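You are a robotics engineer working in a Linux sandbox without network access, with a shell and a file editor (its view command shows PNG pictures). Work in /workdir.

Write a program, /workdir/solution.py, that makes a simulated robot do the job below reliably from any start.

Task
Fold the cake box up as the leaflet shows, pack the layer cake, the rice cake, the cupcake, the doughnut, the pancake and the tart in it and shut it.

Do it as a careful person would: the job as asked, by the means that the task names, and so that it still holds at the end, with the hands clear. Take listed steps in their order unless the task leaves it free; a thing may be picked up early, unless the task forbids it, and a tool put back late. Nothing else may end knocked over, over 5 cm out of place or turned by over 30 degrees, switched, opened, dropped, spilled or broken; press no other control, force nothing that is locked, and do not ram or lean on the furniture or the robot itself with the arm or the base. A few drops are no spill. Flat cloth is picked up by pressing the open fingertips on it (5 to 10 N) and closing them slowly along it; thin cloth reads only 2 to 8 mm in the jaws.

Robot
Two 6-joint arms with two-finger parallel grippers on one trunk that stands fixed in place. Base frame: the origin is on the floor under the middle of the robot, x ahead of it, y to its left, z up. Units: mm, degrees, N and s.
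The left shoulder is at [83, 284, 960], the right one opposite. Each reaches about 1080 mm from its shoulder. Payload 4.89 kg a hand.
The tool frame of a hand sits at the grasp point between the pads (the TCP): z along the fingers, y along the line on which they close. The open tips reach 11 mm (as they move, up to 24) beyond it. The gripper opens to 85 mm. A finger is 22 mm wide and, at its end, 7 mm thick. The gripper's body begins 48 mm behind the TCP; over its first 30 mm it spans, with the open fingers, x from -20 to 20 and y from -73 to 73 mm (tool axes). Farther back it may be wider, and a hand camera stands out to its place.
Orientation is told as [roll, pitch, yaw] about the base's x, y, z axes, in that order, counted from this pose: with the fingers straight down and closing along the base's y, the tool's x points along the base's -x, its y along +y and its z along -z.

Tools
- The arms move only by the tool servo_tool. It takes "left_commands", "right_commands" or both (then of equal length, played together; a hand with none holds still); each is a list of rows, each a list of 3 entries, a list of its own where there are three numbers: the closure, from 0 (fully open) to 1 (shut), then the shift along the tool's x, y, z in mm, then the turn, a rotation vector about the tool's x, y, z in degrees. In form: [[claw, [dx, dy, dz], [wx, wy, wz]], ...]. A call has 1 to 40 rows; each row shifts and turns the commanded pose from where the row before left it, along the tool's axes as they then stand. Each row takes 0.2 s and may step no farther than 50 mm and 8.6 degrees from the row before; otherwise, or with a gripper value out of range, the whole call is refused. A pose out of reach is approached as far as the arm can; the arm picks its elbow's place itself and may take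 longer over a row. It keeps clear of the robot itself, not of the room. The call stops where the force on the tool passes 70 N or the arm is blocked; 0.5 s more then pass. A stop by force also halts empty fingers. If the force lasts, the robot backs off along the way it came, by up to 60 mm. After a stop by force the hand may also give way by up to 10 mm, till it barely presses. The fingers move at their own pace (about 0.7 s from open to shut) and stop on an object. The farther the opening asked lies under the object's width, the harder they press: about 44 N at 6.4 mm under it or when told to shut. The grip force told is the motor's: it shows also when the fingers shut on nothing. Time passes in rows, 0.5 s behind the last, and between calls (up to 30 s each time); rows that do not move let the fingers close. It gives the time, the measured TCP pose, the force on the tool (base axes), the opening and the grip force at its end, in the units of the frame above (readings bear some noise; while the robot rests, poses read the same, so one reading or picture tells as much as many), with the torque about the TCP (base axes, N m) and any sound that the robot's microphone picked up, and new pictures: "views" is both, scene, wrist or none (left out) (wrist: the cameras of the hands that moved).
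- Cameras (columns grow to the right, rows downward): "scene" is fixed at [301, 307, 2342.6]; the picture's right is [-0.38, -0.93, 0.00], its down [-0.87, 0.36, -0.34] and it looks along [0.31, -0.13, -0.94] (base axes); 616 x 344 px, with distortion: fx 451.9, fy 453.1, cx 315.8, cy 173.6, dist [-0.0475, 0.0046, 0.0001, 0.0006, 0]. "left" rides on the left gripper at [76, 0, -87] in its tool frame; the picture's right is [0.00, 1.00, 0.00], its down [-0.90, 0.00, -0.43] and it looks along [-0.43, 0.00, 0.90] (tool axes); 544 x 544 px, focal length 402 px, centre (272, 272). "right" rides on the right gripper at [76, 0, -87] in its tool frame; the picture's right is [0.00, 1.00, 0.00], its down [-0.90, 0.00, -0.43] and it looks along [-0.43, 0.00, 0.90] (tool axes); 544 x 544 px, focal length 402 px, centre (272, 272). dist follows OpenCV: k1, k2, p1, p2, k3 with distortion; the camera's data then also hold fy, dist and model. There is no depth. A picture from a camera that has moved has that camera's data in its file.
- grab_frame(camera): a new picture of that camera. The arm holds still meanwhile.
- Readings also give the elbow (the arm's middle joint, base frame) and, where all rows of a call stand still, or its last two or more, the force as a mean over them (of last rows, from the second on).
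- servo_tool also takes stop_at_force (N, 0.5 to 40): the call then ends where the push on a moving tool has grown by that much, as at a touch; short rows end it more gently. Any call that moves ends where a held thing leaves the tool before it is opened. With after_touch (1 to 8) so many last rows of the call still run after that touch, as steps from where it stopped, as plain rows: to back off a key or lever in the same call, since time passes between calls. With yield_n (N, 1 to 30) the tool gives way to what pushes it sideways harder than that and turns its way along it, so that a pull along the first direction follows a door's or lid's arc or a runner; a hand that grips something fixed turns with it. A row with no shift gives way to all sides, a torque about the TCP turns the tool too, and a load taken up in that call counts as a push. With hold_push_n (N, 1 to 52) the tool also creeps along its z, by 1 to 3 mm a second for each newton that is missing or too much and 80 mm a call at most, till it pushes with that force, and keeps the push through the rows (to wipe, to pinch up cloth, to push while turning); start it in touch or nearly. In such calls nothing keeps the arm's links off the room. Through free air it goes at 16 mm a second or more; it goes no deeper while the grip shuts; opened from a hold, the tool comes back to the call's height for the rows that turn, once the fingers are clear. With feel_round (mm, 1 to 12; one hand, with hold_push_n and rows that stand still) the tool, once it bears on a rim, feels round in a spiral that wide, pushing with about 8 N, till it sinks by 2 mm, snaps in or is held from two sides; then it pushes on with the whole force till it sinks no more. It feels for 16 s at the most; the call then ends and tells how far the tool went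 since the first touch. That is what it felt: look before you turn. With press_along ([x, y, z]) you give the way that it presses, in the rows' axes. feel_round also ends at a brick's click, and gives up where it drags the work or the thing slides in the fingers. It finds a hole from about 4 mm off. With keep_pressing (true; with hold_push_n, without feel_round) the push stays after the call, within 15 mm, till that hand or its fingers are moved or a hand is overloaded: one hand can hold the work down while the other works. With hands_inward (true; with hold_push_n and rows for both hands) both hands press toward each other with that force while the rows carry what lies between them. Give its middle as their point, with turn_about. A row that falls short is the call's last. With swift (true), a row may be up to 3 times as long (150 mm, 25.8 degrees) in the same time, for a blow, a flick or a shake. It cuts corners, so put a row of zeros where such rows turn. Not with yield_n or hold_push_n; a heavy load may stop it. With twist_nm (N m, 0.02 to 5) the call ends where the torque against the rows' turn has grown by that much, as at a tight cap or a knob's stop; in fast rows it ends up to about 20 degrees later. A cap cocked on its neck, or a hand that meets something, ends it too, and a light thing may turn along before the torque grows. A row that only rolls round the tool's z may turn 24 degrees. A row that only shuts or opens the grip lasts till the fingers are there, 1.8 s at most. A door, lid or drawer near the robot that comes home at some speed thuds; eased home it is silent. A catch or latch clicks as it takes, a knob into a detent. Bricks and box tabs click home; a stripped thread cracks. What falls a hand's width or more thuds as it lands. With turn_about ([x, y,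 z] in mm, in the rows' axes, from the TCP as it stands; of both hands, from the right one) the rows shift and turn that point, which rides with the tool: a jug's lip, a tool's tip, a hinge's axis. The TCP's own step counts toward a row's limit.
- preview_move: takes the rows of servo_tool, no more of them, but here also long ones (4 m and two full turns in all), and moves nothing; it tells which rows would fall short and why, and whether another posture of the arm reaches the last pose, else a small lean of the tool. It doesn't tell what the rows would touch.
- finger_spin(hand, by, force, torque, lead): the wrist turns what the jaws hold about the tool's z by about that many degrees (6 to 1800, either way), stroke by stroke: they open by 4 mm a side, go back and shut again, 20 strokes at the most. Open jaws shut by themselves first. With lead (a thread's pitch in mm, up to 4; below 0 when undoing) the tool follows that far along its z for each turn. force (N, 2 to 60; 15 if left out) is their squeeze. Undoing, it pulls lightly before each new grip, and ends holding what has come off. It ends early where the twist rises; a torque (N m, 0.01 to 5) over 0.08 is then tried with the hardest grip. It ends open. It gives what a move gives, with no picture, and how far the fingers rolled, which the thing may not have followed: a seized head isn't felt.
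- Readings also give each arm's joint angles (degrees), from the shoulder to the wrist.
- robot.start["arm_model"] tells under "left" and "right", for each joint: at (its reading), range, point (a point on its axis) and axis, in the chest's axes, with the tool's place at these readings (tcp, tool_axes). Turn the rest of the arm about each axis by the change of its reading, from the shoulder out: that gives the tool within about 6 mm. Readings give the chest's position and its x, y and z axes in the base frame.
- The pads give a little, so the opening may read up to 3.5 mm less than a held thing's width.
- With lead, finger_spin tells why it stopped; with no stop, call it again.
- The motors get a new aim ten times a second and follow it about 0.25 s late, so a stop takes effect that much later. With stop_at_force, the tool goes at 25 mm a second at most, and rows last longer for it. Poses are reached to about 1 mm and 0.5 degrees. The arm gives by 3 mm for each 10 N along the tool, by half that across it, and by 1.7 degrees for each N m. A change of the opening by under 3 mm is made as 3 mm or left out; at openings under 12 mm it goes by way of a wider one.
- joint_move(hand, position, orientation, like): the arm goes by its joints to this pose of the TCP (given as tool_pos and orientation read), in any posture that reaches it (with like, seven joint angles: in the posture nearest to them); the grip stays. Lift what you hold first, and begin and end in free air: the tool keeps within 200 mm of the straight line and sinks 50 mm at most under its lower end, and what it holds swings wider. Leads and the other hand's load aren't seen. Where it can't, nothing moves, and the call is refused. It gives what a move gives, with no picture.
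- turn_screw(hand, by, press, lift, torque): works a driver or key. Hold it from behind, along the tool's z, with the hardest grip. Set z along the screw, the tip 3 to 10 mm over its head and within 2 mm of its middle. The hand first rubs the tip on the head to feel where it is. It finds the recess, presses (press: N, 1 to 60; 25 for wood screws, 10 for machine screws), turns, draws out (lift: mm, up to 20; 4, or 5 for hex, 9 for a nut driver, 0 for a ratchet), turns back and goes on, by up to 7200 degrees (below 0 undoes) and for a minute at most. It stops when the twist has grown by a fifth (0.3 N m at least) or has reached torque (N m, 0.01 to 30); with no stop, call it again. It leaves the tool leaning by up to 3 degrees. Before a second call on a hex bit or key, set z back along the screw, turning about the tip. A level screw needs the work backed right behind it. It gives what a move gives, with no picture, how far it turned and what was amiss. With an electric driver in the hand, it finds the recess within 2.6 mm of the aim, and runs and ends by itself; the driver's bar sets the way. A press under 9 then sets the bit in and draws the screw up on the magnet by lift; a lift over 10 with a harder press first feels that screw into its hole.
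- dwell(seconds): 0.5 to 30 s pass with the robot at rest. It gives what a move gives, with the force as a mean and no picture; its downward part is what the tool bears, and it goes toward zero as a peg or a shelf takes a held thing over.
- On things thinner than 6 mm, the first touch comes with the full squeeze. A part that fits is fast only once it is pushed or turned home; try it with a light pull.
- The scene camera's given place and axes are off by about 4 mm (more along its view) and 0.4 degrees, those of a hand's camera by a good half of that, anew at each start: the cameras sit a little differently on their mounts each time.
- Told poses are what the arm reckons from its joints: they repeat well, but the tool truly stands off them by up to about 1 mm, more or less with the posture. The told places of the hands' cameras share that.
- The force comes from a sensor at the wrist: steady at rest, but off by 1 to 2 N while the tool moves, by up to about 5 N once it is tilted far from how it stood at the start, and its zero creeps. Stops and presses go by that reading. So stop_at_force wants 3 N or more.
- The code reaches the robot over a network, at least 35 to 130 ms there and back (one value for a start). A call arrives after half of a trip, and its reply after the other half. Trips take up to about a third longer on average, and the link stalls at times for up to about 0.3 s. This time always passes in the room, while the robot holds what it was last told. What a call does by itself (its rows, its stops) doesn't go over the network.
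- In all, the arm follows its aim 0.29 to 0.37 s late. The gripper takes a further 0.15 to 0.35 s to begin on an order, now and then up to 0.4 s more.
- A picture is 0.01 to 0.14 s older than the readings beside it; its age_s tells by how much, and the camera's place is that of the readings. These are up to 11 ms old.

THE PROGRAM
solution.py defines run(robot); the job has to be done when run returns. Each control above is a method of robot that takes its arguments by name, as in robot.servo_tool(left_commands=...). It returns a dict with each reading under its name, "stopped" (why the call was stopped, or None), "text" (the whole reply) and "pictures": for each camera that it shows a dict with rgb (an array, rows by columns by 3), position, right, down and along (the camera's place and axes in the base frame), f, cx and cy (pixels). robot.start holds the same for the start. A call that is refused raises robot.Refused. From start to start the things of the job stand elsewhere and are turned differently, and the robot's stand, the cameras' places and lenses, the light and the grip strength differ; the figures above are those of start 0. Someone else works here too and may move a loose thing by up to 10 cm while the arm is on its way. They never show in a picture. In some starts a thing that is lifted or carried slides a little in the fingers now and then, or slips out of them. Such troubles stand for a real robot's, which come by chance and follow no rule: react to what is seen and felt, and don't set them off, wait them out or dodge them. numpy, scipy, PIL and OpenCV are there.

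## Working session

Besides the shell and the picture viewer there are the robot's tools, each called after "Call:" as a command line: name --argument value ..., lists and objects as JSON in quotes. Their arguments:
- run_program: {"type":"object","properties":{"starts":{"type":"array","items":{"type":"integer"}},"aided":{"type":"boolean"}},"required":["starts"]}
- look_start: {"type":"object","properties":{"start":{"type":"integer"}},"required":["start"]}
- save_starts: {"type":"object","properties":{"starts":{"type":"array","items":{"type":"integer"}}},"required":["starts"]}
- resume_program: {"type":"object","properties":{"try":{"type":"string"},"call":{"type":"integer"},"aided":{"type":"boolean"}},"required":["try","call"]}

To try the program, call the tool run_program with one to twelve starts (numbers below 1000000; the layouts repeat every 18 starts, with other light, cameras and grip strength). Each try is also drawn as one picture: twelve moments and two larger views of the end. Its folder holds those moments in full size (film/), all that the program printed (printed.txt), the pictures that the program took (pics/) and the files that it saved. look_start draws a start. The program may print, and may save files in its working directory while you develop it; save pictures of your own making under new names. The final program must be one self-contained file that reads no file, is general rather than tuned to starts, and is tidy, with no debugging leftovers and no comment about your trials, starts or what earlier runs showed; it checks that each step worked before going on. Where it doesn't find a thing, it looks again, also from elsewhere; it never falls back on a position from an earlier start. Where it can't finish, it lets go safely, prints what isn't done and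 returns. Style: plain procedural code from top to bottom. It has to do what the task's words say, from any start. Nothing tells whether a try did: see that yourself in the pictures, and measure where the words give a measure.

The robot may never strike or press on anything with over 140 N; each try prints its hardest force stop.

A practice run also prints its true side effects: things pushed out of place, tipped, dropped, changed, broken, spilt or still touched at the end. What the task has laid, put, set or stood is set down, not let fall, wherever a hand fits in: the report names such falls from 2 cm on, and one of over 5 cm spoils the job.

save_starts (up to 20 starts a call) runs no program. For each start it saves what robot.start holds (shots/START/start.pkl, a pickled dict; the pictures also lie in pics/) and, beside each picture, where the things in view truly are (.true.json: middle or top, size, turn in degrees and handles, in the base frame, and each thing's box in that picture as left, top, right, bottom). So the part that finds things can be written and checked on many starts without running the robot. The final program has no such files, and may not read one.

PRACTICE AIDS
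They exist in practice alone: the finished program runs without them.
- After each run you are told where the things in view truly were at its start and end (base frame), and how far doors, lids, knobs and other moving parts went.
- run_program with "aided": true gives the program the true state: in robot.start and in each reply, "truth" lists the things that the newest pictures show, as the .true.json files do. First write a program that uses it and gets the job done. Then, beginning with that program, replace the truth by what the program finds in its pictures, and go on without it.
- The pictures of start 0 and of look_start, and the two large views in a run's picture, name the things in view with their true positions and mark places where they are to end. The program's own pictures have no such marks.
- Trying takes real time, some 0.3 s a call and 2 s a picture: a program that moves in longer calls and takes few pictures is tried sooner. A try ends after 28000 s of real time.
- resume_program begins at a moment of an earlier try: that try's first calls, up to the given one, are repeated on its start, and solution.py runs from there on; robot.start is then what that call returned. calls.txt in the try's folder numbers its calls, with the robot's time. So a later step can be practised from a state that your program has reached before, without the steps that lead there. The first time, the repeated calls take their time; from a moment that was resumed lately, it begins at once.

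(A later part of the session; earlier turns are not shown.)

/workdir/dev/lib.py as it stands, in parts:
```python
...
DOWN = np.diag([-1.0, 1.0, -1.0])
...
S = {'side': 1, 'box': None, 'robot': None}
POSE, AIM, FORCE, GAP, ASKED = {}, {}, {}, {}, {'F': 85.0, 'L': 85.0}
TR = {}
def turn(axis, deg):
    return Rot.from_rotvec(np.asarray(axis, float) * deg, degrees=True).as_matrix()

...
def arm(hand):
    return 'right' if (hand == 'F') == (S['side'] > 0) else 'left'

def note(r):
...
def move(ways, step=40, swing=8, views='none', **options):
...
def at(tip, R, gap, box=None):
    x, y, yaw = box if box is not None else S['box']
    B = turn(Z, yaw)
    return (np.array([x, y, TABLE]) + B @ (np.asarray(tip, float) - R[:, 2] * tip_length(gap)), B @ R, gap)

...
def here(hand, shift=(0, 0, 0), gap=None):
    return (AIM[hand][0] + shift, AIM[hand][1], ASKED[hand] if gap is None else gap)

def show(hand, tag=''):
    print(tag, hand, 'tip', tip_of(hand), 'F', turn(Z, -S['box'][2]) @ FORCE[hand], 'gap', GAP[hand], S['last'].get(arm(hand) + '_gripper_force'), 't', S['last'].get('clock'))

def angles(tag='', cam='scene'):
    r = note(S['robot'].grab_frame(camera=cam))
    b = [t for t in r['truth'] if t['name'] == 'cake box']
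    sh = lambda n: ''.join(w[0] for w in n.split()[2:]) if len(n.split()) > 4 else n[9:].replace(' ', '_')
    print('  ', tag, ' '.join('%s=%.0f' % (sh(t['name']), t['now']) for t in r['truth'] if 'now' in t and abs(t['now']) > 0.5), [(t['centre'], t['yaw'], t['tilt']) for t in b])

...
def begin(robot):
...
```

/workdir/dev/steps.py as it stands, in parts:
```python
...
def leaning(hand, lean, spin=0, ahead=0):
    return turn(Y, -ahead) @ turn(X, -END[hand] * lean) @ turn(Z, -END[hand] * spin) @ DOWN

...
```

Call:
resume_program --try "runs/034_start0" --call 221 --aided true

```text
start 0: the program ran to its end; ended at 463 s after 25 calls; force stops 0; side effects: kuih box lid is still touched; picture: runs/037_start0/film.png
truly, at the start (base frame, mm): cake box middle [842.0, 8.0, 741.0], turned 17.0 degrees; layer cake middle [879.0, 631.0, 765.0], turned 155.0 degrees; cake box inside top [841.0, 10.0, 743.0], turned 17.0 degrees; rice cake middle [758.0, -331.0, 765.0], turned -52.0 degrees; cupcake middle [831.0, 561.0, 767.0], turned 143.0 degrees; doughnut middle [833.0, -290.0, 760.0], turned -64.0 degrees; pancake middle [782.0, 491.0, 761.0], turned 158.0 degrees; tart middle [908.0, -250.0, 761.0], turned -49.0 degrees; cake box lid flap middle [751.0, 297.0, 741.0], turned to 0.0 degrees (shut 90.0, open 0.0); cake box left lid wing middle [674.0, 175.0, 741.0], turned to 0.0 degrees (shut 90.0, open 0.0); cake box lid middle [780.0, 205.0, 741.0], turned to 0.0 degrees (shut 90.0, open 0.0); leaf board middle [831.0, 561.0, 745.0], turned 148.0 degrees; cake box right lid wing middle [885.0, 241.0, 741.0], turned to 0.0 degrees (shut 90.0, open 0.0); cake box left back ear middle [695.0, 72.0, 741.0], turned to 0.0 degrees (shut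 90.0, open 0.0); cake box back wall middle [810.0, 109.0, 741.0], turned to -0.0 degrees (shut 90.0, open 0.0)
truly, at the end (base frame, mm): cake box middle [670.0, 0.0, 741.0], turned 2.0 degrees; layer cake middle [879.0, 631.0, 765.0], turned 155.0 degrees; rice cake middle [758.0, -331.0, 765.0], turned -52.0 degrees; cupcake middle [831.0, 561.0, 767.0], turned 143.0 degrees; doughnut middle [833.0, -290.0, 760.0], turned -64.0 degrees; pancake middle [782.0, 491.0, 761.0], turned 158.0 degrees; tart middle [908.0, -250.0, 761.0], turned -49.0 degrees; cake box lid flap middle [672.0, -70.0, 801.0], turned to 95.1 degrees (shut 90.0, open 0.0); cake box wall top middle [672.0, -78.0, 790.0], turned to 88.9 degrees (shut 90.0, open 0.0); cake box back wall middle [667.0, 82.0, 766.0], turned to 89.2 degrees (shut 90.0, open 0.0); cake box front wall middle [673.0, -82.0, 766.0], turned to 89.4 degrees (shut 90.0, open 0.0); cake box lid middle [670.0, 7.0, 805.0], turned to 79.0 degrees (shut 90.0, open 0.0); cake box left side middle [573.0, -3.0, 766.0], turned to 89.1 degrees (shut 90.0, open 0.0); cake box right side middle [767.0, 3.0, 766.0], turned to 89.1 degrees (shut 90.0, open 0.0); leaf board middle [833.0, -290.0, 745.0], turned -59.0 degrees
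truly, parts that move: cake box lid flap turns from 90 (shut) to 0 (open) degrees: 0 at the start, 0 to 97.9 on the way, 95.1 at the end; cake box left lid wing turns from 90 (shut) to 0 (open) degrees: 0 at the start, 0 to 98.3 on the way, 98.3 at the end; cake box lid turns from 90 (shut) to 0 (open) degrees: 0 at the start, 0 to 79 on the way, 79 at the end; cake box right lid wing turns from 90 (shut) to 0 (open) degrees: 0 at the start, 0 to 99.8 on the way, 99.8 at the end; cake box left back ear turns from 90 (shut) to 0 (open) degrees: 0 at the start, 0 to 95.6 on the way, 95.5 at the end; cake box back wall turns from 90 (shut) to 0 (open) degrees: -0 at the start, -0 to 90.7 on the way, 89.2 at the end; cake box front wall turns from 90 (shut) to 0 (open) degrees: 89.4 at the start, 89.4 to 89.4 on the way, 89.4 at the end; cake box wall top turns from 90 (shut) to 0 (open) degrees: 88.9 at the start, 88.9 to 88.9 on the way, 88.9 at the end
 L tip [ 0.6 61.5 56.5] F [1.3 2.2 2.6] gap 61.9 0.2 t 441.3
    front_wall=89 wall_top=89 back_wall=91 lid=56 lbe=96 rbe=93 lid_flap=48 llw=98 rlw=100 [([670.0, 1.0, 741.0], 2.0, 0)]
 L tip [ 0.7 60.2 52. ] F [1.6 1.5 2.8] gap 58.7 0.6 t 442.7
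    front_wall=89 wall_top=89 back_wall=91 lid=66 lid_flap=48 lbe=96 rbe=93 llw=98 rlw=100 [([670.0, 1.0, 741.0], 2.0, 0)]
    back_wall=91 lid=66 front_wall=89 wall_top=89 lbe=96 rbe=93 lid_flap=48 llw=98 rlw=100 [([670.0, 1.0, 741.0], 2.0, 0)]
48 F tip [  -0.4 -108.7   80.2] F [ 0.4 -0.1  0.2] gap 0.0 32.0 t 451.1
    lid_flap=48 back_wall=91 wall_top=89 lid=66 lbe=96 rbe=93 front_wall=89 llw=98 rlw=100 [([670.0, 1.0, 741.0], 2.0, 0)]
75 F tip [ -0.3 -98.4  66.2] F [ 1.  -2.4  0.3] gap 0.0 34.2 t 453.1
    lid_flap=70 back_wall=90 wall_top=89 lid=66 front_wall=89 lbe=96 rbe=93 llw=98 rlw=100 [([670.0, 1.0, 741.0], 2.0, 0)]
90 F tip [ -0.6 -90.9  67. ] F [ 0.1 -3.5 -0.2] gap 0.0 33.8 t 454.6
    lid_flap=82 wall_top=89 back_wall=90 lid=64 front_wall=89 lbe=96 rbe=93 llw=98 rlw=100 [([670.0, 1.0, 741.0], 2.0, 0)]
100 F tip [ -0.6 -84.5  68.5] F [ 1.5 -3.8  0.7] gap 0.0 34.1 t 456.0
    lid_flap=92 wall_top=89 back_wall=90 lid=62 front_wall=89 lbe=96 rbe=93 llw=98 rlw=100 [([670.0, 1.0, 741.0], 2.0, 0)]
106 F tip [ -1.2 -80.5  67.7] F [ 0.9 -3.4  0.1] gap 0.0 33.6 t 457.2
    lid_flap=98 wall_top=89 back_wall=90 lid=62 front_wall=89 lbe=96 rbe=93 llw=98 rlw=100 [([670.0, 1.0, 741.0], 2.0, 0)]
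72 F tip [ -1.1 -83.6  65.5] F [ 0.1 -2.3 -1.6] gap 0.0 32.1 t 458.5
 L tip [ 1.1 60.  50. ] F [0.1 3.4 7.4] gap 59.0 2.2 t 458.5
    wall_top=89 back_wall=91 lid=69 front_wall=89 lbe=96 rbe=93 llw=98 rlw=100 left_side=89 [([670.0, 1.0, 741.0], 2.0, 0)]
76 F tip [ -0.8 -84.3  58.1] F [ 0.2 -1.9  0.2] gap 0.0 35.0 t 459.9
 L tip [ 0.9 59.9 47.3] F [0.9 1.6 4. ] gap 58.7 0.6 t 459.9
    wall_top=89 back_wall=90 front_wall=89 lid=74 lbe=96 rbe=93 llw=98 rlw=100 left_side=89 [([670.0, 1.0, 741.0], 2.0, 0)]
80 F tip [  0.2 -83.   57.3] F [-0.2 -2.6 -0.2] gap 0.0 34.4 t 461.6
 L tip [ 0.6 59.1 47. ] F [1.7 2.4 7.4] gap 56.5 1.8 t 461.6
    wall_top=89 back_wall=89 front_wall=89 lid=78 lbe=96 rbe=93 llw=98 rlw=100 left_side=89 [([670.0, 1.0, 741.0], 2.0, 0)]
    lid_flap=95 wall_top=89 back_wall=89 front_wall=89 lid=79 left_side=89 right_side=89 [([670.0, 0.0, 741.0], 2.0, 0)]
```

```bash
cd /workdir; tail -1 runs/037_start0/calls.txt; cat > dev/run1.py <<'EOF'

def run(robot):
    begin(robot)
    R = leaning('F', 15, 90)
    move({'F': [at((0, -100, 100), R, 0), at((0, -58, 90), R, 0)]})
    for z in (70, 60, 54, 50, 46, 43):
        move({'F': [at((0, -58, z), R, 0)] * 2}, step=3); note(robot.dwell(seconds=0.6)); show('F', z); angles()
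    move({'L': [here('L', -AIM['L'][1][:, 2] * 100)]}); angles()
    for z in (48, 52, 60, 100):
        move({'F': [at((0, -58, z), R, 0)] * 2}, step=3); note(robot.dwell(seconds=0.6)); show('F', z); angles()
    for i in range(3):
        note(robot.dwell(seconds=20)); angles()
    move({'F': [at((0, -58, 200), DOWN, 85)]}, views='both')
EOF
cat dev/lib.py dev/steps.py dev/run1.py > solution.py
```

```text
246 463.1 s grab_frame
```

Call:
resume_program --try "runs/037_start0" --call 246 --aided true

```text
start 0: the program ran to its end; ended at 561 s after 40 calls; force stops 0; side effects: none; picture: runs/038_start0/film.png
truly, at the start (base frame, mm): cake box middle [842.0, 8.0, 741.0], turned 17.0 degrees; layer cake middle [879.0, 631.0, 765.0], turned 155.0 degrees; cake box inside top [841.0, 10.0, 743.0], turned 17.0 degrees; rice cake middle [758.0, -331.0, 765.0], turned -52.0 degrees; cupcake middle [831.0, 561.0, 767.0], turned 143.0 degrees; doughnut middle [833.0, -290.0, 760.0], turned -64.0 degrees; pancake middle [782.0, 491.0, 761.0], turned 158.0 degrees; tart middle [908.0, -250.0, 761.0], turned -49.0 degrees; cake box lid flap middle [751.0, 297.0, 741.0], turned to 0.0 degrees (shut 90.0, open 0.0); cake box left lid wing middle [674.0, 175.0, 741.0], turned to 0.0 degrees (shut 90.0, open 0.0); cake box lid middle [780.0, 205.0, 741.0], turned to 0.0 degrees (shut 90.0, open 0.0); leaf board middle [831.0, 561.0, 745.0], turned 148.0 degrees; cake box right lid wing middle [885.0, 241.0, 741.0], turned to 0.0 degrees (shut 90.0, open 0.0); cake box left back ear middle [695.0, 72.0, 741.0], turned to 0.0 degrees (shut 90.0, open 0.0); cake box back wall middle [810.0, 109.0, 741.0], turned to -0.0 degrees (shut 90.0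, open 0.0)
truly, at the end (base frame, mm): layer cake middle [879.0, 631.0, 765.0], turned 155.0 degrees; cake box inside top [670.0, 1.0, 743.0], turned 2.0 degrees; rice cake middle [758.0, -331.0, 765.0], turned -52.0 degrees; cupcake middle [831.0, 561.0, 767.0], turned 143.0 degrees; doughnut middle [833.0, -290.0, 760.0], turned -64.0 degrees; pancake middle [782.0, 491.0, 761.0], turned 158.0 degrees; tart middle [908.0, -250.0, 761.0], turned -49.0 degrees; cake box back wall middle [667.0, 82.0, 766.0], turned to 87.6 degrees (shut 90.0, open 0.0); cake box left back ear middle [598.0, 75.0, 766.0], turned to 89.5 degrees (shut 90.0, open 0.0); cake box lid middle [670.0, 6.0, 786.0], turned to 94.9 degrees (shut 90.0, open 0.0); cake box wall top middle [673.0, -79.0, 790.0], turned to 88.8 degrees (shut 90.0, open 0.0); cake box inner wall middle [672.0, -75.0, 766.0], turned to 90.3 degrees (shut 90.0, open 0.0); cake box left lid wing middle [580.0, 1.0, 768.0], turned to 97.6 degrees (shut 90.0, open 0.0); cake box front wall middle [673.0, -82.0, 766.0], turned to 89.4 degrees (shut 90.0, open 0.0); cake box right lid wing middle [759.0, 7.0, 768.0], turned to 99.0 degrees (shut 90.0, open 0.0); cake box lid flap middle [672.0, -71.0, 763.0], turned to 84.8 degrees (shut 90.0, open 0.0)
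truly, parts that move: cake box lid flap turns from 90 (shut) to 0 (open) degrees: 0 at the start, 0 to 98 on the way, 84.8 at the end; cake box left lid wing turns from 90 (shut) to 0 (open) degrees: 0 at the start, 0 to 98.3 on the way, 97.6 at the end; cake box lid turns from 90 (shut) to 0 (open) degrees: 0 at the start, 0 to 94.9 on the way, 94.9 at the end; cake box right lid wing turns from 90 (shut) to 0 (open) degrees: 0 at the start, 0 to 99.8 on the way, 99 at the end; cake box left back ear turns from 90 (shut) to 0 (open) degrees: 0 at the start, 0 to 95.6 on the way, 89.5 at the end; cake box back wall turns from 90 (shut) to 0 (open) degrees: -0 at the start, -0 to 90.7 on the way, 87.6 at the end; cake box front wall turns from 90 (shut) to 0 (open) degrees: 89.4 at the start, 89.4 to 89.4 on the way, 89.4 at the end; cake box wall top turns from 90 (shut) to 0 (open) degrees: 88.9 at the start, 88.8 to 88.9 on the way, 88.8 at the end
70 F tip [ -0.6 -58.1  70.3] F [ 0.1 -1.4  0.8] gap 0.0 33.3 t 468.2
    back_wall=87 wall_top=89 lid=87 front_wall=89 lbe=89 rbe=89 llw=98 rlw=99 left_side=89 [([670.0, -1.0, 741.0], 2.0, 0)]
60 F tip [ -0.6 -57.7  60.2] F [-0.1 -0.4  0.3] gap 0.0 34.0 t 471.2
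    wall_top=89 back_wall=87 inner_wall=90 front_wall=89 lid=90 lbe=89 rbe=89 llw=98 rlw=99 [([670.0, -1.0, 741.0], 2.0, 0)]
54 F tip [ -0.4 -57.9  54.4] F [ 0.4 -0.2  0.9] gap 0.0 34.3 t 473.8
    wall_top=89 back_wall=87 inner_wall=90 front_wall=89 lid=92 lbe=89 rbe=89 llw=98 [([670.0, -1.0, 741.0], 2.0, 0)]
50 F tip [ -0.5 -57.9  50.3] F [ 0.3 -0.7  0.5] gap 0.0 33.9 t 476.4
    wall_top=89 back_wall=88 inner_wall=90 front_wall=89 lid=94 lbe=90 rbe=90 llw=98 [([670.0, -1.0, 741.0], 2.0, 0)]
46 F tip [ -0.5 -57.9  47.3] F [-0.2 -0.5  3.7] gap 0.0 34.1 t 479.1
    wall_top=89 back_wall=88 inner_wall=90 front_wall=89 lid=95 lbe=90 rbe=90 llw=98 [([670.0, -1.0, 741.0], 2.0, 0)]
43 F tip [ -0.5 -57.9  47. ] F [-1.5 -0.1  8.5] gap 0.0 33.5 t 481.5
    wall_top=89 back_wall=88 inner_wall=90 front_wall=89 lid=95 lbe=90 rbe=90 llw=98 [([670.0, -1.0, 741.0], 2.0, 0)]
    wall_top=89 inner_wall=90 front_wall=89 lid=95 llw=98 rlw=99 left_side=90 right_side=90 [([670.0, -1.0, 741.0], 2.0, 0)]
48 F tip [ -0.4 -57.8  48.3] F [ 0.4 -0.7 -1. ] gap 0.0 31.9 t 485.6
    wall_top=89 inner_wall=90 front_wall=89 lid=95 llw=98 rlw=99 left_side=90 right_side=90 [([670.0, -1.0, 742.0], 2.0, 0)]
52 F tip [ -0.4 -57.8  52.2] F [-0.3 -0.7 -0.9] gap 0.0 31.6 t 488.2
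    wall_top=89 inner_wall=90 front_wall=89 lid=95 llw=98 rlw=99 left_side=90 right_side=90 [([670.0, -1.0, 742.0], 2.0, 0)]
60 F tip [ -0.2 -57.8  59.5] F [ 0.3 -0.1 -1. ] gap 0.0 31.8 t 491.0
    wall_top=89 inner_wall=90 front_wall=89 lid=95 llw=98 rlw=99 back_wall=88 left_side=90 [([670.0, -1.0, 742.0], 2.0, 0)]
100 F tip [ -0.8 -57.6 100.2] F [ 0.4 -0.5 -1.2] gap 0.0 32.3 t 496.0
    wall_top=89 inner_wall=90 front_wall=89 lid=95 back_wall=88 lbe=90 llw=98 rbe=90 [([670.0, -1.0, 742.0], 2.0, 0)]
    wall_top=89 inner_wall=90 front_wall=89 lid=95 back_wall=88 lbe=90 llw=98 rbe=90 [([670.0, -1.0, 742.0], 2.0, 0)]
    wall_top=89 inner_wall=90 front_wall=89 lid=95 back_wall=88 lbe=90 llw=98 rbe=90 [([670.0, -1.0, 742.0], 2.0, 0)]
    wall_top=89 inner_wall=90 front_wall=89 lid=95 back_wall=88 lbe=90 llw=98 rbe=90 [([670.0, -1.0, 742.0], 2.0, 0)]
```

View /workdir/runs/038_start0/film.png

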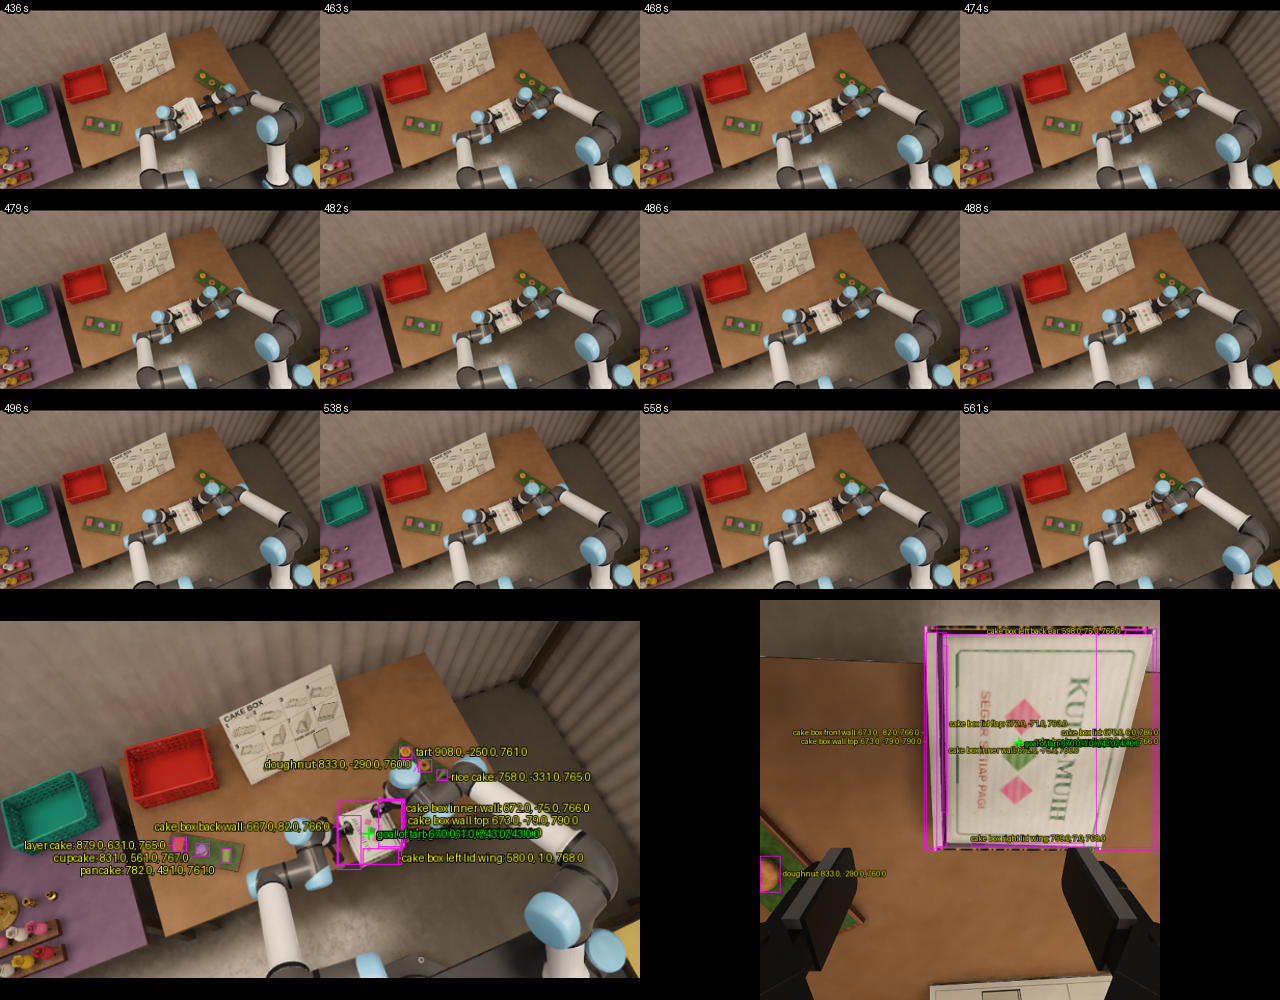

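```bash
cd /workdir
grep '!' runs/038_start0/printed.txt
```

```text
(no output)
```

```bash
cd /workdir; python dev/lay.py; cat start0/pics/000_left.json; python - <<'EOF'
import pickle
s=pickle.load(open('shots/3/start.pkl','rb'))
print([k for k in s]); p=s['pictures']['left']; print({k:(v if k!='rgb' else v.shape) for k,v in p.items()})
import json,glob
for n in range(18):
    s=pickle.load(open(f'shots/{n}/start.pkl','rb'))
    p=s['pictures']['left']; q=s['pictures']['right']
    print(n,p['f'],p['cx'],p['cy'],p.get('dist'),q['f'],q['cx'],p['rgb'].shape, s['left_tool_pos'], s['right_tool_pos'], s['left_orientation'])
EOF
```

```text
0 1 842.0 8.0 17.0 [(-182, -225), (421, 421)]
1 -1 784.0 -136.0 11.0 [(-343, -366), (240, 262)]
2 -1 838.0 -115.0 26.0 [(-357, -357), (211, 211)]
3 -1 738.0 48.0 4.0 [(-241, -279), (361, 413)]
4 -1 738.0 -53.0 9.0 [(-356, -356), (296, 296)]
5 1 788.0 -121.0 10.0 [(-382, -382), (213, 244)]
6 -1 767.0 -5.0 -19.0 [(-346, -353), (311, 311)]
7 -1 763.0 -57.0 -21.0 [(-271, -271), (317, 392)]
8 -1 846.0 -41.0 24.0 [(-293, -293), (280, 284)]
9 -1 801.0 -7.0 22.0 [(-338, -338), (289, 297)]
10 1 794.0 93.0 23.0 [(-228, -228), (387, 463)]
11 1 819.0 -74.0 5.0 [(-340, -340), (226, 264)]
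12 -1 768.0 -37.0 -1.0 [(-280, -280), (432, 432)]
13 -1 810.0 118.0 5.0 [(-225, -225), (472, 556)]
14 -1 818.0 -131.0 10.0 [(-348, -348), (229, 301)]
15 -1 772.0 -45.0 -19.0 [(-386, -386), (264, 264)]
16 1 822.0 -41.0 7.0 [(-253, -411), (348, 379)]
17 -1 831.0 -92.0 4.0 [(-386, -386), (314, 320)]
{"position": [525.3, 375.7, 1118.1], "right": [-0.0013, 1.0, -0.0005], "down": [0.9022, 0.0014, 0.4313], "along": [0.4313, 0.0002, -0.9022], "f": 401.7, "cx": 272.0, "cy": 272.0, "age_s": 0.108}['stopped', 'text', 'clock', 'left_tool_pos', 'left_orientation', 'left_wrist_force', 'left_moment', 'left_opening', 'left_gripper_force', 'left_joint angles', 'left_elbow', 'right_tool_pos', 'right_orientation', 'right_wrist_force', 'right_moment', 'right_opening', 'right_gripper_force', 'right_joint angles', 'right_elbow', 'chest position', 'chest axes', 'pictures', 'arm_model']
{'position': array([ 571.2,  152. , 1139. ]), 'right': array([1.e-04, 1.e+00, 4.e-04]), 'down': array([ 9.025e-01, -2.000e-04,  4.307e-01]), 'along': array([ 4.307e-01,  4.000e-04, -9.025e-01]), 'f': 401.7, 'cx': 272.0, 'cy': 272.0, 'age_s': 0.028, 'rgb': (544, 544, 3)}
0 401.7 272.0 272.0 None 401.7 272.0 (544, 544, 3) [601.7, 375.4, 1030.8] [421.2, -574.5, 1097.7] [0.0, 0.0, 0.0]
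1 401.7 272.0 272.0 None 401.7 272.0 (544, 544, 3) [607.9, 320.4, 976.1] [574.6, -203.8, 1079.4] [0.0, 0.0, 0.1]
2 401.7 272.0 272.0 None 401.7 272.0 (544, 544, 3) [608.9, 412.3, 1023.4] [609.0, -210.2, 1056.2] [0.0, 0.0, 0.1]
3 401.7 272.0 272.0 None 401.7 272.0 (544, 544, 3) [645.8, 152.5, 1051.8] [518.9, -211.2, 1019.9] [0.0, 0.0, 0.0]
4 401.7 272.0 272.0 None 401.7 272.0 (544, 544, 3) [579.7, 325.2, 1030.1] [560.5, -247.6, 1073.3] [0.0, 0.0, 0.0]
5 401.7 272.0 272.0 None 401.7 272.0 (544, 544, 3) [543.3, 137.8, 1033.4] [679.3, -411.0, 1061.3] [-0.1, 0.0, 0.2]
6 401.7 272.0 272.0 None 401.7 272.0 (544, 544, 3) [610.9, 229.6, 1014.2] [497.6, -256.9, 1040.5] [0.0, 0.0, 0.0]
7 401.7 272.0 272.0 None 401.7 272.0 (544, 544, 3) [668.2, 349.9, 1004.5] [570.2, -311.8, 1053.4] [0.0, 0.0, 0.0]
8 401.7 272.0 272.0 None 401.7 272.0 (544, 544, 3) [582.3, 231.2, 1031.9] [698.8, -297.8, 984.8] [0.0, 0.0, 0.0]
9 401.7 272.0 272.0 None 401.7 272.0 (544, 544, 3) [386.8, 618.5, 1039.4] [532.0, -175.7, 1069.5] [0.0, 0.0, 0.0]
10 401.7 272.0 272.0 None 401.7 272.0 (544, 544, 3) [661.5, 297.6, 1067.4] [523.2, -202.6, 1072.4] [0.0, -0.1, 0.0]
11 401.7 272.0 272.0 None 401.7 272.0 (544, 544, 3) [629.9, 201.9, 1045.8] [672.9, -316.7, 1081.3] [0.0, 0.0, 0.0]
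12 401.7 272.0 272.0 None 401.7 272.0 (544, 544, 3) [643.9, 164.5, 980.3] [686.1, -399.3, 1028.0] [0.0, -0.1, 0.0]
13 401.7 272.0 272.0 None 401.7 272.0 (544, 544, 3) [680.0, 256.9, 1057.7] [534.4, -379.5, 979.4] [0.0, 0.0, 0.0]
14 401.7 272.0 272.0 None 401.7 272.0 (544, 544, 3) [674.9, 350.8, 985.9] [421.0, -578.9, 1110.2] [0.0, 0.0, -0.1]
15 401.7 272.0 272.0 None 401.7 272.0 (544, 544, 3) [675.4, 254.5, 987.1] [728.0, -350.6, 1000.4] [0.0, 0.0, 0.0]
16 401.7 272.0 272.0 None 401.7 272.0 (544, 544, 3) [681.6, 369.5, 1025.7] [697.0, -270.8, 1032.0] [0.0, -0.1, 0.1]
17 401.7 272.0 272.0 None 401.7 272.0 (544, 544, 3) [641.7, 264.9, 1015.9] [630.5, -293.7, 995.0] [0.0, 0.0, 0.0]
```

```bash
cd /workdir; cat > dev/run1.py <<'EOF'

def run(robot):
    begin(robot)
    S['box'] = np.array([0.0, 0, 0])
    for name, hand, width in (('pancake', 'L', 30), ('cupcake', 'L', 43), ('layer cake', 'L', 34), ('rice cake', 'F', 34), ('doughnut', 'F', 46), ('tart', 'F', 44)):
        t = TR[name]
        c = np.array([*t['centre'][:2], 0.0])
        yaw = (t['yaw'] + 90) % 180 - 90
        R = turn(Z, yaw) @ DOWN
        move({hand: [at(c + [-30, 0, 200], DOWN, 85)]}, views='wrist')
        move({hand: [at(c + 100 * Z, R, width + 16), at(c + 70 * Z, R, width + 16)]}, views='wrist')
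        move({hand: [at(c + 15 * Z, R, width + 16)]}, step=15)
        p = here(hand)
        for g in (3, 1, 0, -1, -2, -3):
            move({hand: [(p[0], p[1], width + 9)] * 3})
            move({hand: [(p[0], p[1], width + g)] * 5})
            r = S['last']
            print(name, g, r[arm(hand) + '_opening'], r[arm(hand) + '_gripper_force'], FORCE[hand])
            if r[arm(hand) + '_gripper_force'] > 3.5:
                break
        move({hand: [here(hand, 20 * Z)]}, step=8)
        r = note(robot.dwell(seconds=2)); print('lifted', r[arm(hand) + '_opening'], r[arm(hand) + '_gripper_force'], FORCE[hand])
        r = note(robot.grab_frame(camera=arm(hand))); print(TR[name]['centre'])
        move({hand: [here(hand, -20 * Z)]}, step=8)
        move({hand: [here(hand, gap=width + 16)] * 4 + [here(hand, 120 * Z, gap=width + 16)]})
EOF
cat dev/lib.py dev/steps.py dev/run1.py > solution.py
```

```text
(no output)
```

Call:
run_program --starts '[0]' --aided true

```text
start 0: the program ran to its end; ended at 220 s after 121 calls; force stops 0; side effects: none; picture: runs/039_start0/film.png
truly, at the start (base frame, mm): cake box middle [842.0, 8.0, 741.0], turned 17.0 degrees; layer cake middle [879.0, 631.0, 765.0], turned 155.0 degrees; cake box inside top [841.0, 10.0, 743.0], turned 17.0 degrees; rice cake middle [758.0, -331.0, 765.0], turned -52.0 degrees; cupcake middle [831.0, 561.0, 767.0], turned 143.0 degrees; doughnut middle [833.0, -290.0, 760.0], turned -64.0 degrees; pancake middle [782.0, 491.0, 761.0], turned 158.0 degrees; tart middle [908.0, -250.0, 761.0], turned -49.0 degrees; cake box lid flap middle [751.0, 297.0, 741.0], turned to 0.0 degrees (shut 90.0, open 0.0); cake box left lid wing middle [674.0, 175.0, 741.0],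 turned to 0.0 degrees (shut 90.0, open 0.0); cake box lid middle [780.0, 205.0, 741.0], turned to 0.0 degrees (shut 90.0, open 0.0); leaf board middle [831.0, 561.0, 745.0], turned 148.0 degrees; cake box right lid wing middle [885.0, 241.0, 741.0], turned to 0.0 degrees (shut 90.0, open 0.0); cake box left back ear middle [695.0, 72.0, 741.0], turned to 0.0 degrees (shut 90.0, open 0.0); cake box back wall middle [810.0, 109.0, 741.0], turned to -0.0 degrees (shut 90.0, open 0.0)
truly, at the end (base frame, mm): cake box middle [842.0, 8.0, 741.0], turned 17.0 degrees; layer cake middle [879.0, 631.0, 765.0], turned 155.0 degrees; cake box inside top [841.0, 10.0, 743.0], turned 17.0 degrees; rice cake middle [758.0, -331.0, 765.0], turned -52.0 degrees; cupcake middle [830.0, 561.0, 767.0], turned 143.0 degrees; doughnut middle [833.0, -290.0, 760.0], turned -64.0 degrees; pancake middle [781.0, 491.0, 761.0], turned 158.0 degrees; tart middle [908.0, -250.0, 761.0], turned -49.0 degrees; leaf board middle [833.0, -290.0, 745.0], turned -59.0 degrees; leaf board middle [831.0, 561.0, 745.0], turned 148.0 degrees; cake box inner wall middle [890.0, -145.0, 741.0], turned to 0.0 degrees (shut 90.0, open 0.0); cake box wall top middle [882.0, -119.0, 741.0], turned to -0.0 degrees (shut 90.0, open 0.0); cake box front wall middle [873.0, -93.0, 741.0], turned to -0.0 degrees (shut 90.0, open 0.0); cake box left front ear middle [759.0, -130.0, 741.0], turned to -0.0 degrees (shut 90.0, open 0.0); cake box right front ear middle [989.0, -58.0, 741.0], turned to -0.0 degrees (shut 90.0, open 0.0); market basket middle [1150.0, 570.0, 795.0], turned -95.0 degrees
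truly, parts that move: cake box lid flap turns from 90 (shut) to 0 (open) degrees: 0 at the start, 0 to 0 on the way, 0 at the end; cake box left lid wing turns from 90 (shut) to 0 (open) degrees: 0 at the start, 0 to 0 on the way, 0 at the end; cake box lid turns from 90 (shut) to 0 (open) degrees: 0 at the start, 0 to 0 on the way, 0 at the end; cake box right lid wing turns from 90 (shut) to 0 (open) degrees: 0 at the start, 0 to 0 on the way, 0 at the end; cake box left back ear turns from 90 (shut) to 0 (open) degrees: 0 at the start, 0 to 0 on the way, 0 at the end; cake box back wall turns from 90 (shut) to 0 (open) degrees: -0 at the start, -0 to -0 on the way, -0 at the end; cake box right back ear turns from 90 (shut) to 0 (open) degrees: 0 at the start, 0 to 0 on the way, 0 at the end; cake box left front ear turns from 90 (shut) to 0 (open) degrees: -0 at the start, -0 to -0 on the way, -0 at the end
pancake 3 33.1 0.0 [0.1 0.6 0.2]
pancake 1 31.3 0.0 [0.  0.4 0. ]
pancake 0 30.2 0.0 [0.1 0.5 0.2]
pancake -1 29.5 1.1 [0.1 0.4 0.2]
pancake -2 28.1 1.6 [-0.1  0.3  0.7]
pancake -3 27.4 1.3 [-0.1  0.3  0.5]
lifted 27.4 1.8 [ 0.   0.  -1.7]
[782.0, 491.0, 781.0]
cupcake 3 46.4 0.0 [ 0.2  0.2 -0.8]
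cupcake 1 44.3 0.0 [ 0.4  0.2 -0.7]
cupcake 0 43.2 0.0 [ 0.4  0.  -0.4]
cupcake -1 42.5 0.3 [ 0.2 -0.1 -0.5]
cupcake -2 39.6 1.2 [ 0.4 -0.1  0.7]
cupcake -3 39.6 1.8 [0.5 0.1 0.7]
lifted 39.6 1.3 [ 0.1 -0.6 -0.8]
[830.0, 561.0, 787.0]
layer cake 3 37.1 0.1 [-0.2  0.1 -0.5]
layer cake 1 35.3 0.1 [-0.1  0.3 -0.6]
layer cake 0 34.6 0.1 [ 0.   0.3 -0.4]
layer cake -1 33.5 0.3 [ 0.   0.  -0.5]
layer cake -2 31.7 1.4 [-0.2  0.2  0.1]
layer cake -3 31.3 1.5 [ 0.   0.2 -0.2]
lifted 31.3 1.0 [-0.2  0.3 -1.3]
[879.0, 630.0, 785.0]
rice cake 3 37.1 0.0 [ 0.3  0.  -0.3]
rice cake 1 35.3 0.0 [ 0.6  0.  -0.1]
rice cake 0 33.8 0.1 [ 0.7  0.3 -0.1]
rice cake -1 33.5 0.6 [ 0.9 -0.1 -0.2]
rice cake -2 32.0 1.0 [ 0.8 -0.1  0. ]
rice cake -3 31.3 1.5 [0.9 0.1 0.3]
lifted 31.3 1.7 [ 0.7  0.1 -0.9]
[758.0, -331.0, 785.0]
   ! stopped in row 3 (right hand): the held thing left the tool; the commanded pose is now the measured one
doughnut 3 49.3 0.0 [ 0.2  0.3 -0.2]
doughnut 1 47.2 0.0 [ 0.1  0.1 -0.1]
doughnut 0 46.1 0.0 [ 0.3 -0.2  0.1]
doughnut -1 45.7 1.4 [0.6 0.  0. ]
doughnut -2 42.5 1.5 [0.5 0.1 0.5]
doughnut -3 42.5 1.1 [0.4 0.4 0.6]
lifted 42.5 1.3 [ 0.5  0.  -0.5]
[833.0, -290.0, 780.0]
tart 3 47.2 0.1 [0.5 0.1 0. ]
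tart 1 45.4 0.0 [0.6 0.6 0.3]
tart 0 44.3 0.2 [0.8 0.1 0.1]
tart -1 43.6 0.6 [ 0.6 -0.3  0.4]
tart -2 42.1 1.0 [0.9 0.3 0.9]
tart -3 41.0 1.4 [1.2 0.4 1.8]
lifted 41.0 1.0 [ 0.6  0.1 -1. ]
[908.0, -250.0, 780.0]
```

```bash
cd /workdir; cat runs/039_start0/printed.txt | cut -c1-170 | head -30
```

```text
pancake 3 33.1 0.0 [0.1 0.6 0.2]
pancake 1 31.3 0.0 [0.  0.4 0. ]
pancake 0 30.2 0.0 [0.1 0.5 0.2]
pancake -1 29.5 1.1 [0.1 0.4 0.2]
pancake -2 28.1 1.6 [-0.1  0.3  0.7]
pancake -3 27.4 1.3 [-0.1  0.3  0.5]
lifted 27.4 1.8 [ 0.   0.  -1.7]
[782.0, 491.0, 781.0]
cupcake 3 46.4 0.0 [ 0.2  0.2 -0.8]
cupcake 1 44.3 0.0 [ 0.4  0.2 -0.7]
cupcake 0 43.2 0.0 [ 0.4  0.  -0.4]
cupcake -1 42.5 0.3 [ 0.2 -0.1 -0.5]
cupcake -2 39.6 1.2 [ 0.4 -0.1  0.7]
cupcake -3 39.6 1.8 [0.5 0.1 0.7]
lifted 39.6 1.3 [ 0.1 -0.6 -0.8]
[830.0, 561.0, 787.0]
layer cake 3 37.1 0.1 [-0.2  0.1 -0.5]
layer cake 1 35.3 0.1 [-0.1  0.3 -0.6]
layer cake 0 34.6 0.1 [ 0.   0.3 -0.4]
layer cake -1 33.5 0.3 [ 0.   0.  -0.5]
layer cake -2 31.7 1.4 [-0.2  0.2  0.1]
layer cake -3 31.3 1.5 [ 0.   0.2 -0.2]
lifted 31.3 1.0 [-0.2  0.3 -1.3]
[879.0, 630.0, 785.0]
rice cake 3 37.1 0.0 [ 0.3  0.  -0.3]
rice cake 1 35.3 0.0 [ 0.6  0.  -0.1]
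rice cake 0 33.8 0.1 [ 0.7  0.3 -0.1]
rice cake -1 33.5 0.6 [ 0.9 -0.1 -0.2]
rice cake -2 32.0 1.0 [ 0.8 -0.1  0. ]
rice cake -3 31.3 1.5 [0.9 0.1 0.3]
```

```bash
cd /workdir; ls runs/039_start0/pics | grep png | tr '\n' ' '
python - <<'EOF'
import cv2,glob,numpy as np
fs=sorted(glob.glob('runs/039_start0/pics/*.png'))
fs=[f for f in fs if 'scene' not in f and not f.split('/')[-1].startswith('000')]
ims=[cv2.resize(cv2.imread(f),(408,408),interpolation=cv2.INTER_AREA) for f in fs]
sel=[ims[i] for i in (0,3,6,9,12,15,1,4,7,10,13,16) if i<len(ims)]
cv2.imwrite('pics/cakes.png',np.vstack([np.hstack(sel[i:i+3]) for i in range(0,12,3)]))
EOF
```

```text
000_left.png 000_right.png 000_scene.png 001_left.png 002_left.png 023_left.png 027_left.png 028_left.png 050_left.png 053_left.png 055_left.png 076_left.png 079_right.png 081_right.png 101_right.png 105_right.png 106_right.png 126_right.png 129_right.png 130_right.png 149_right.png 
```

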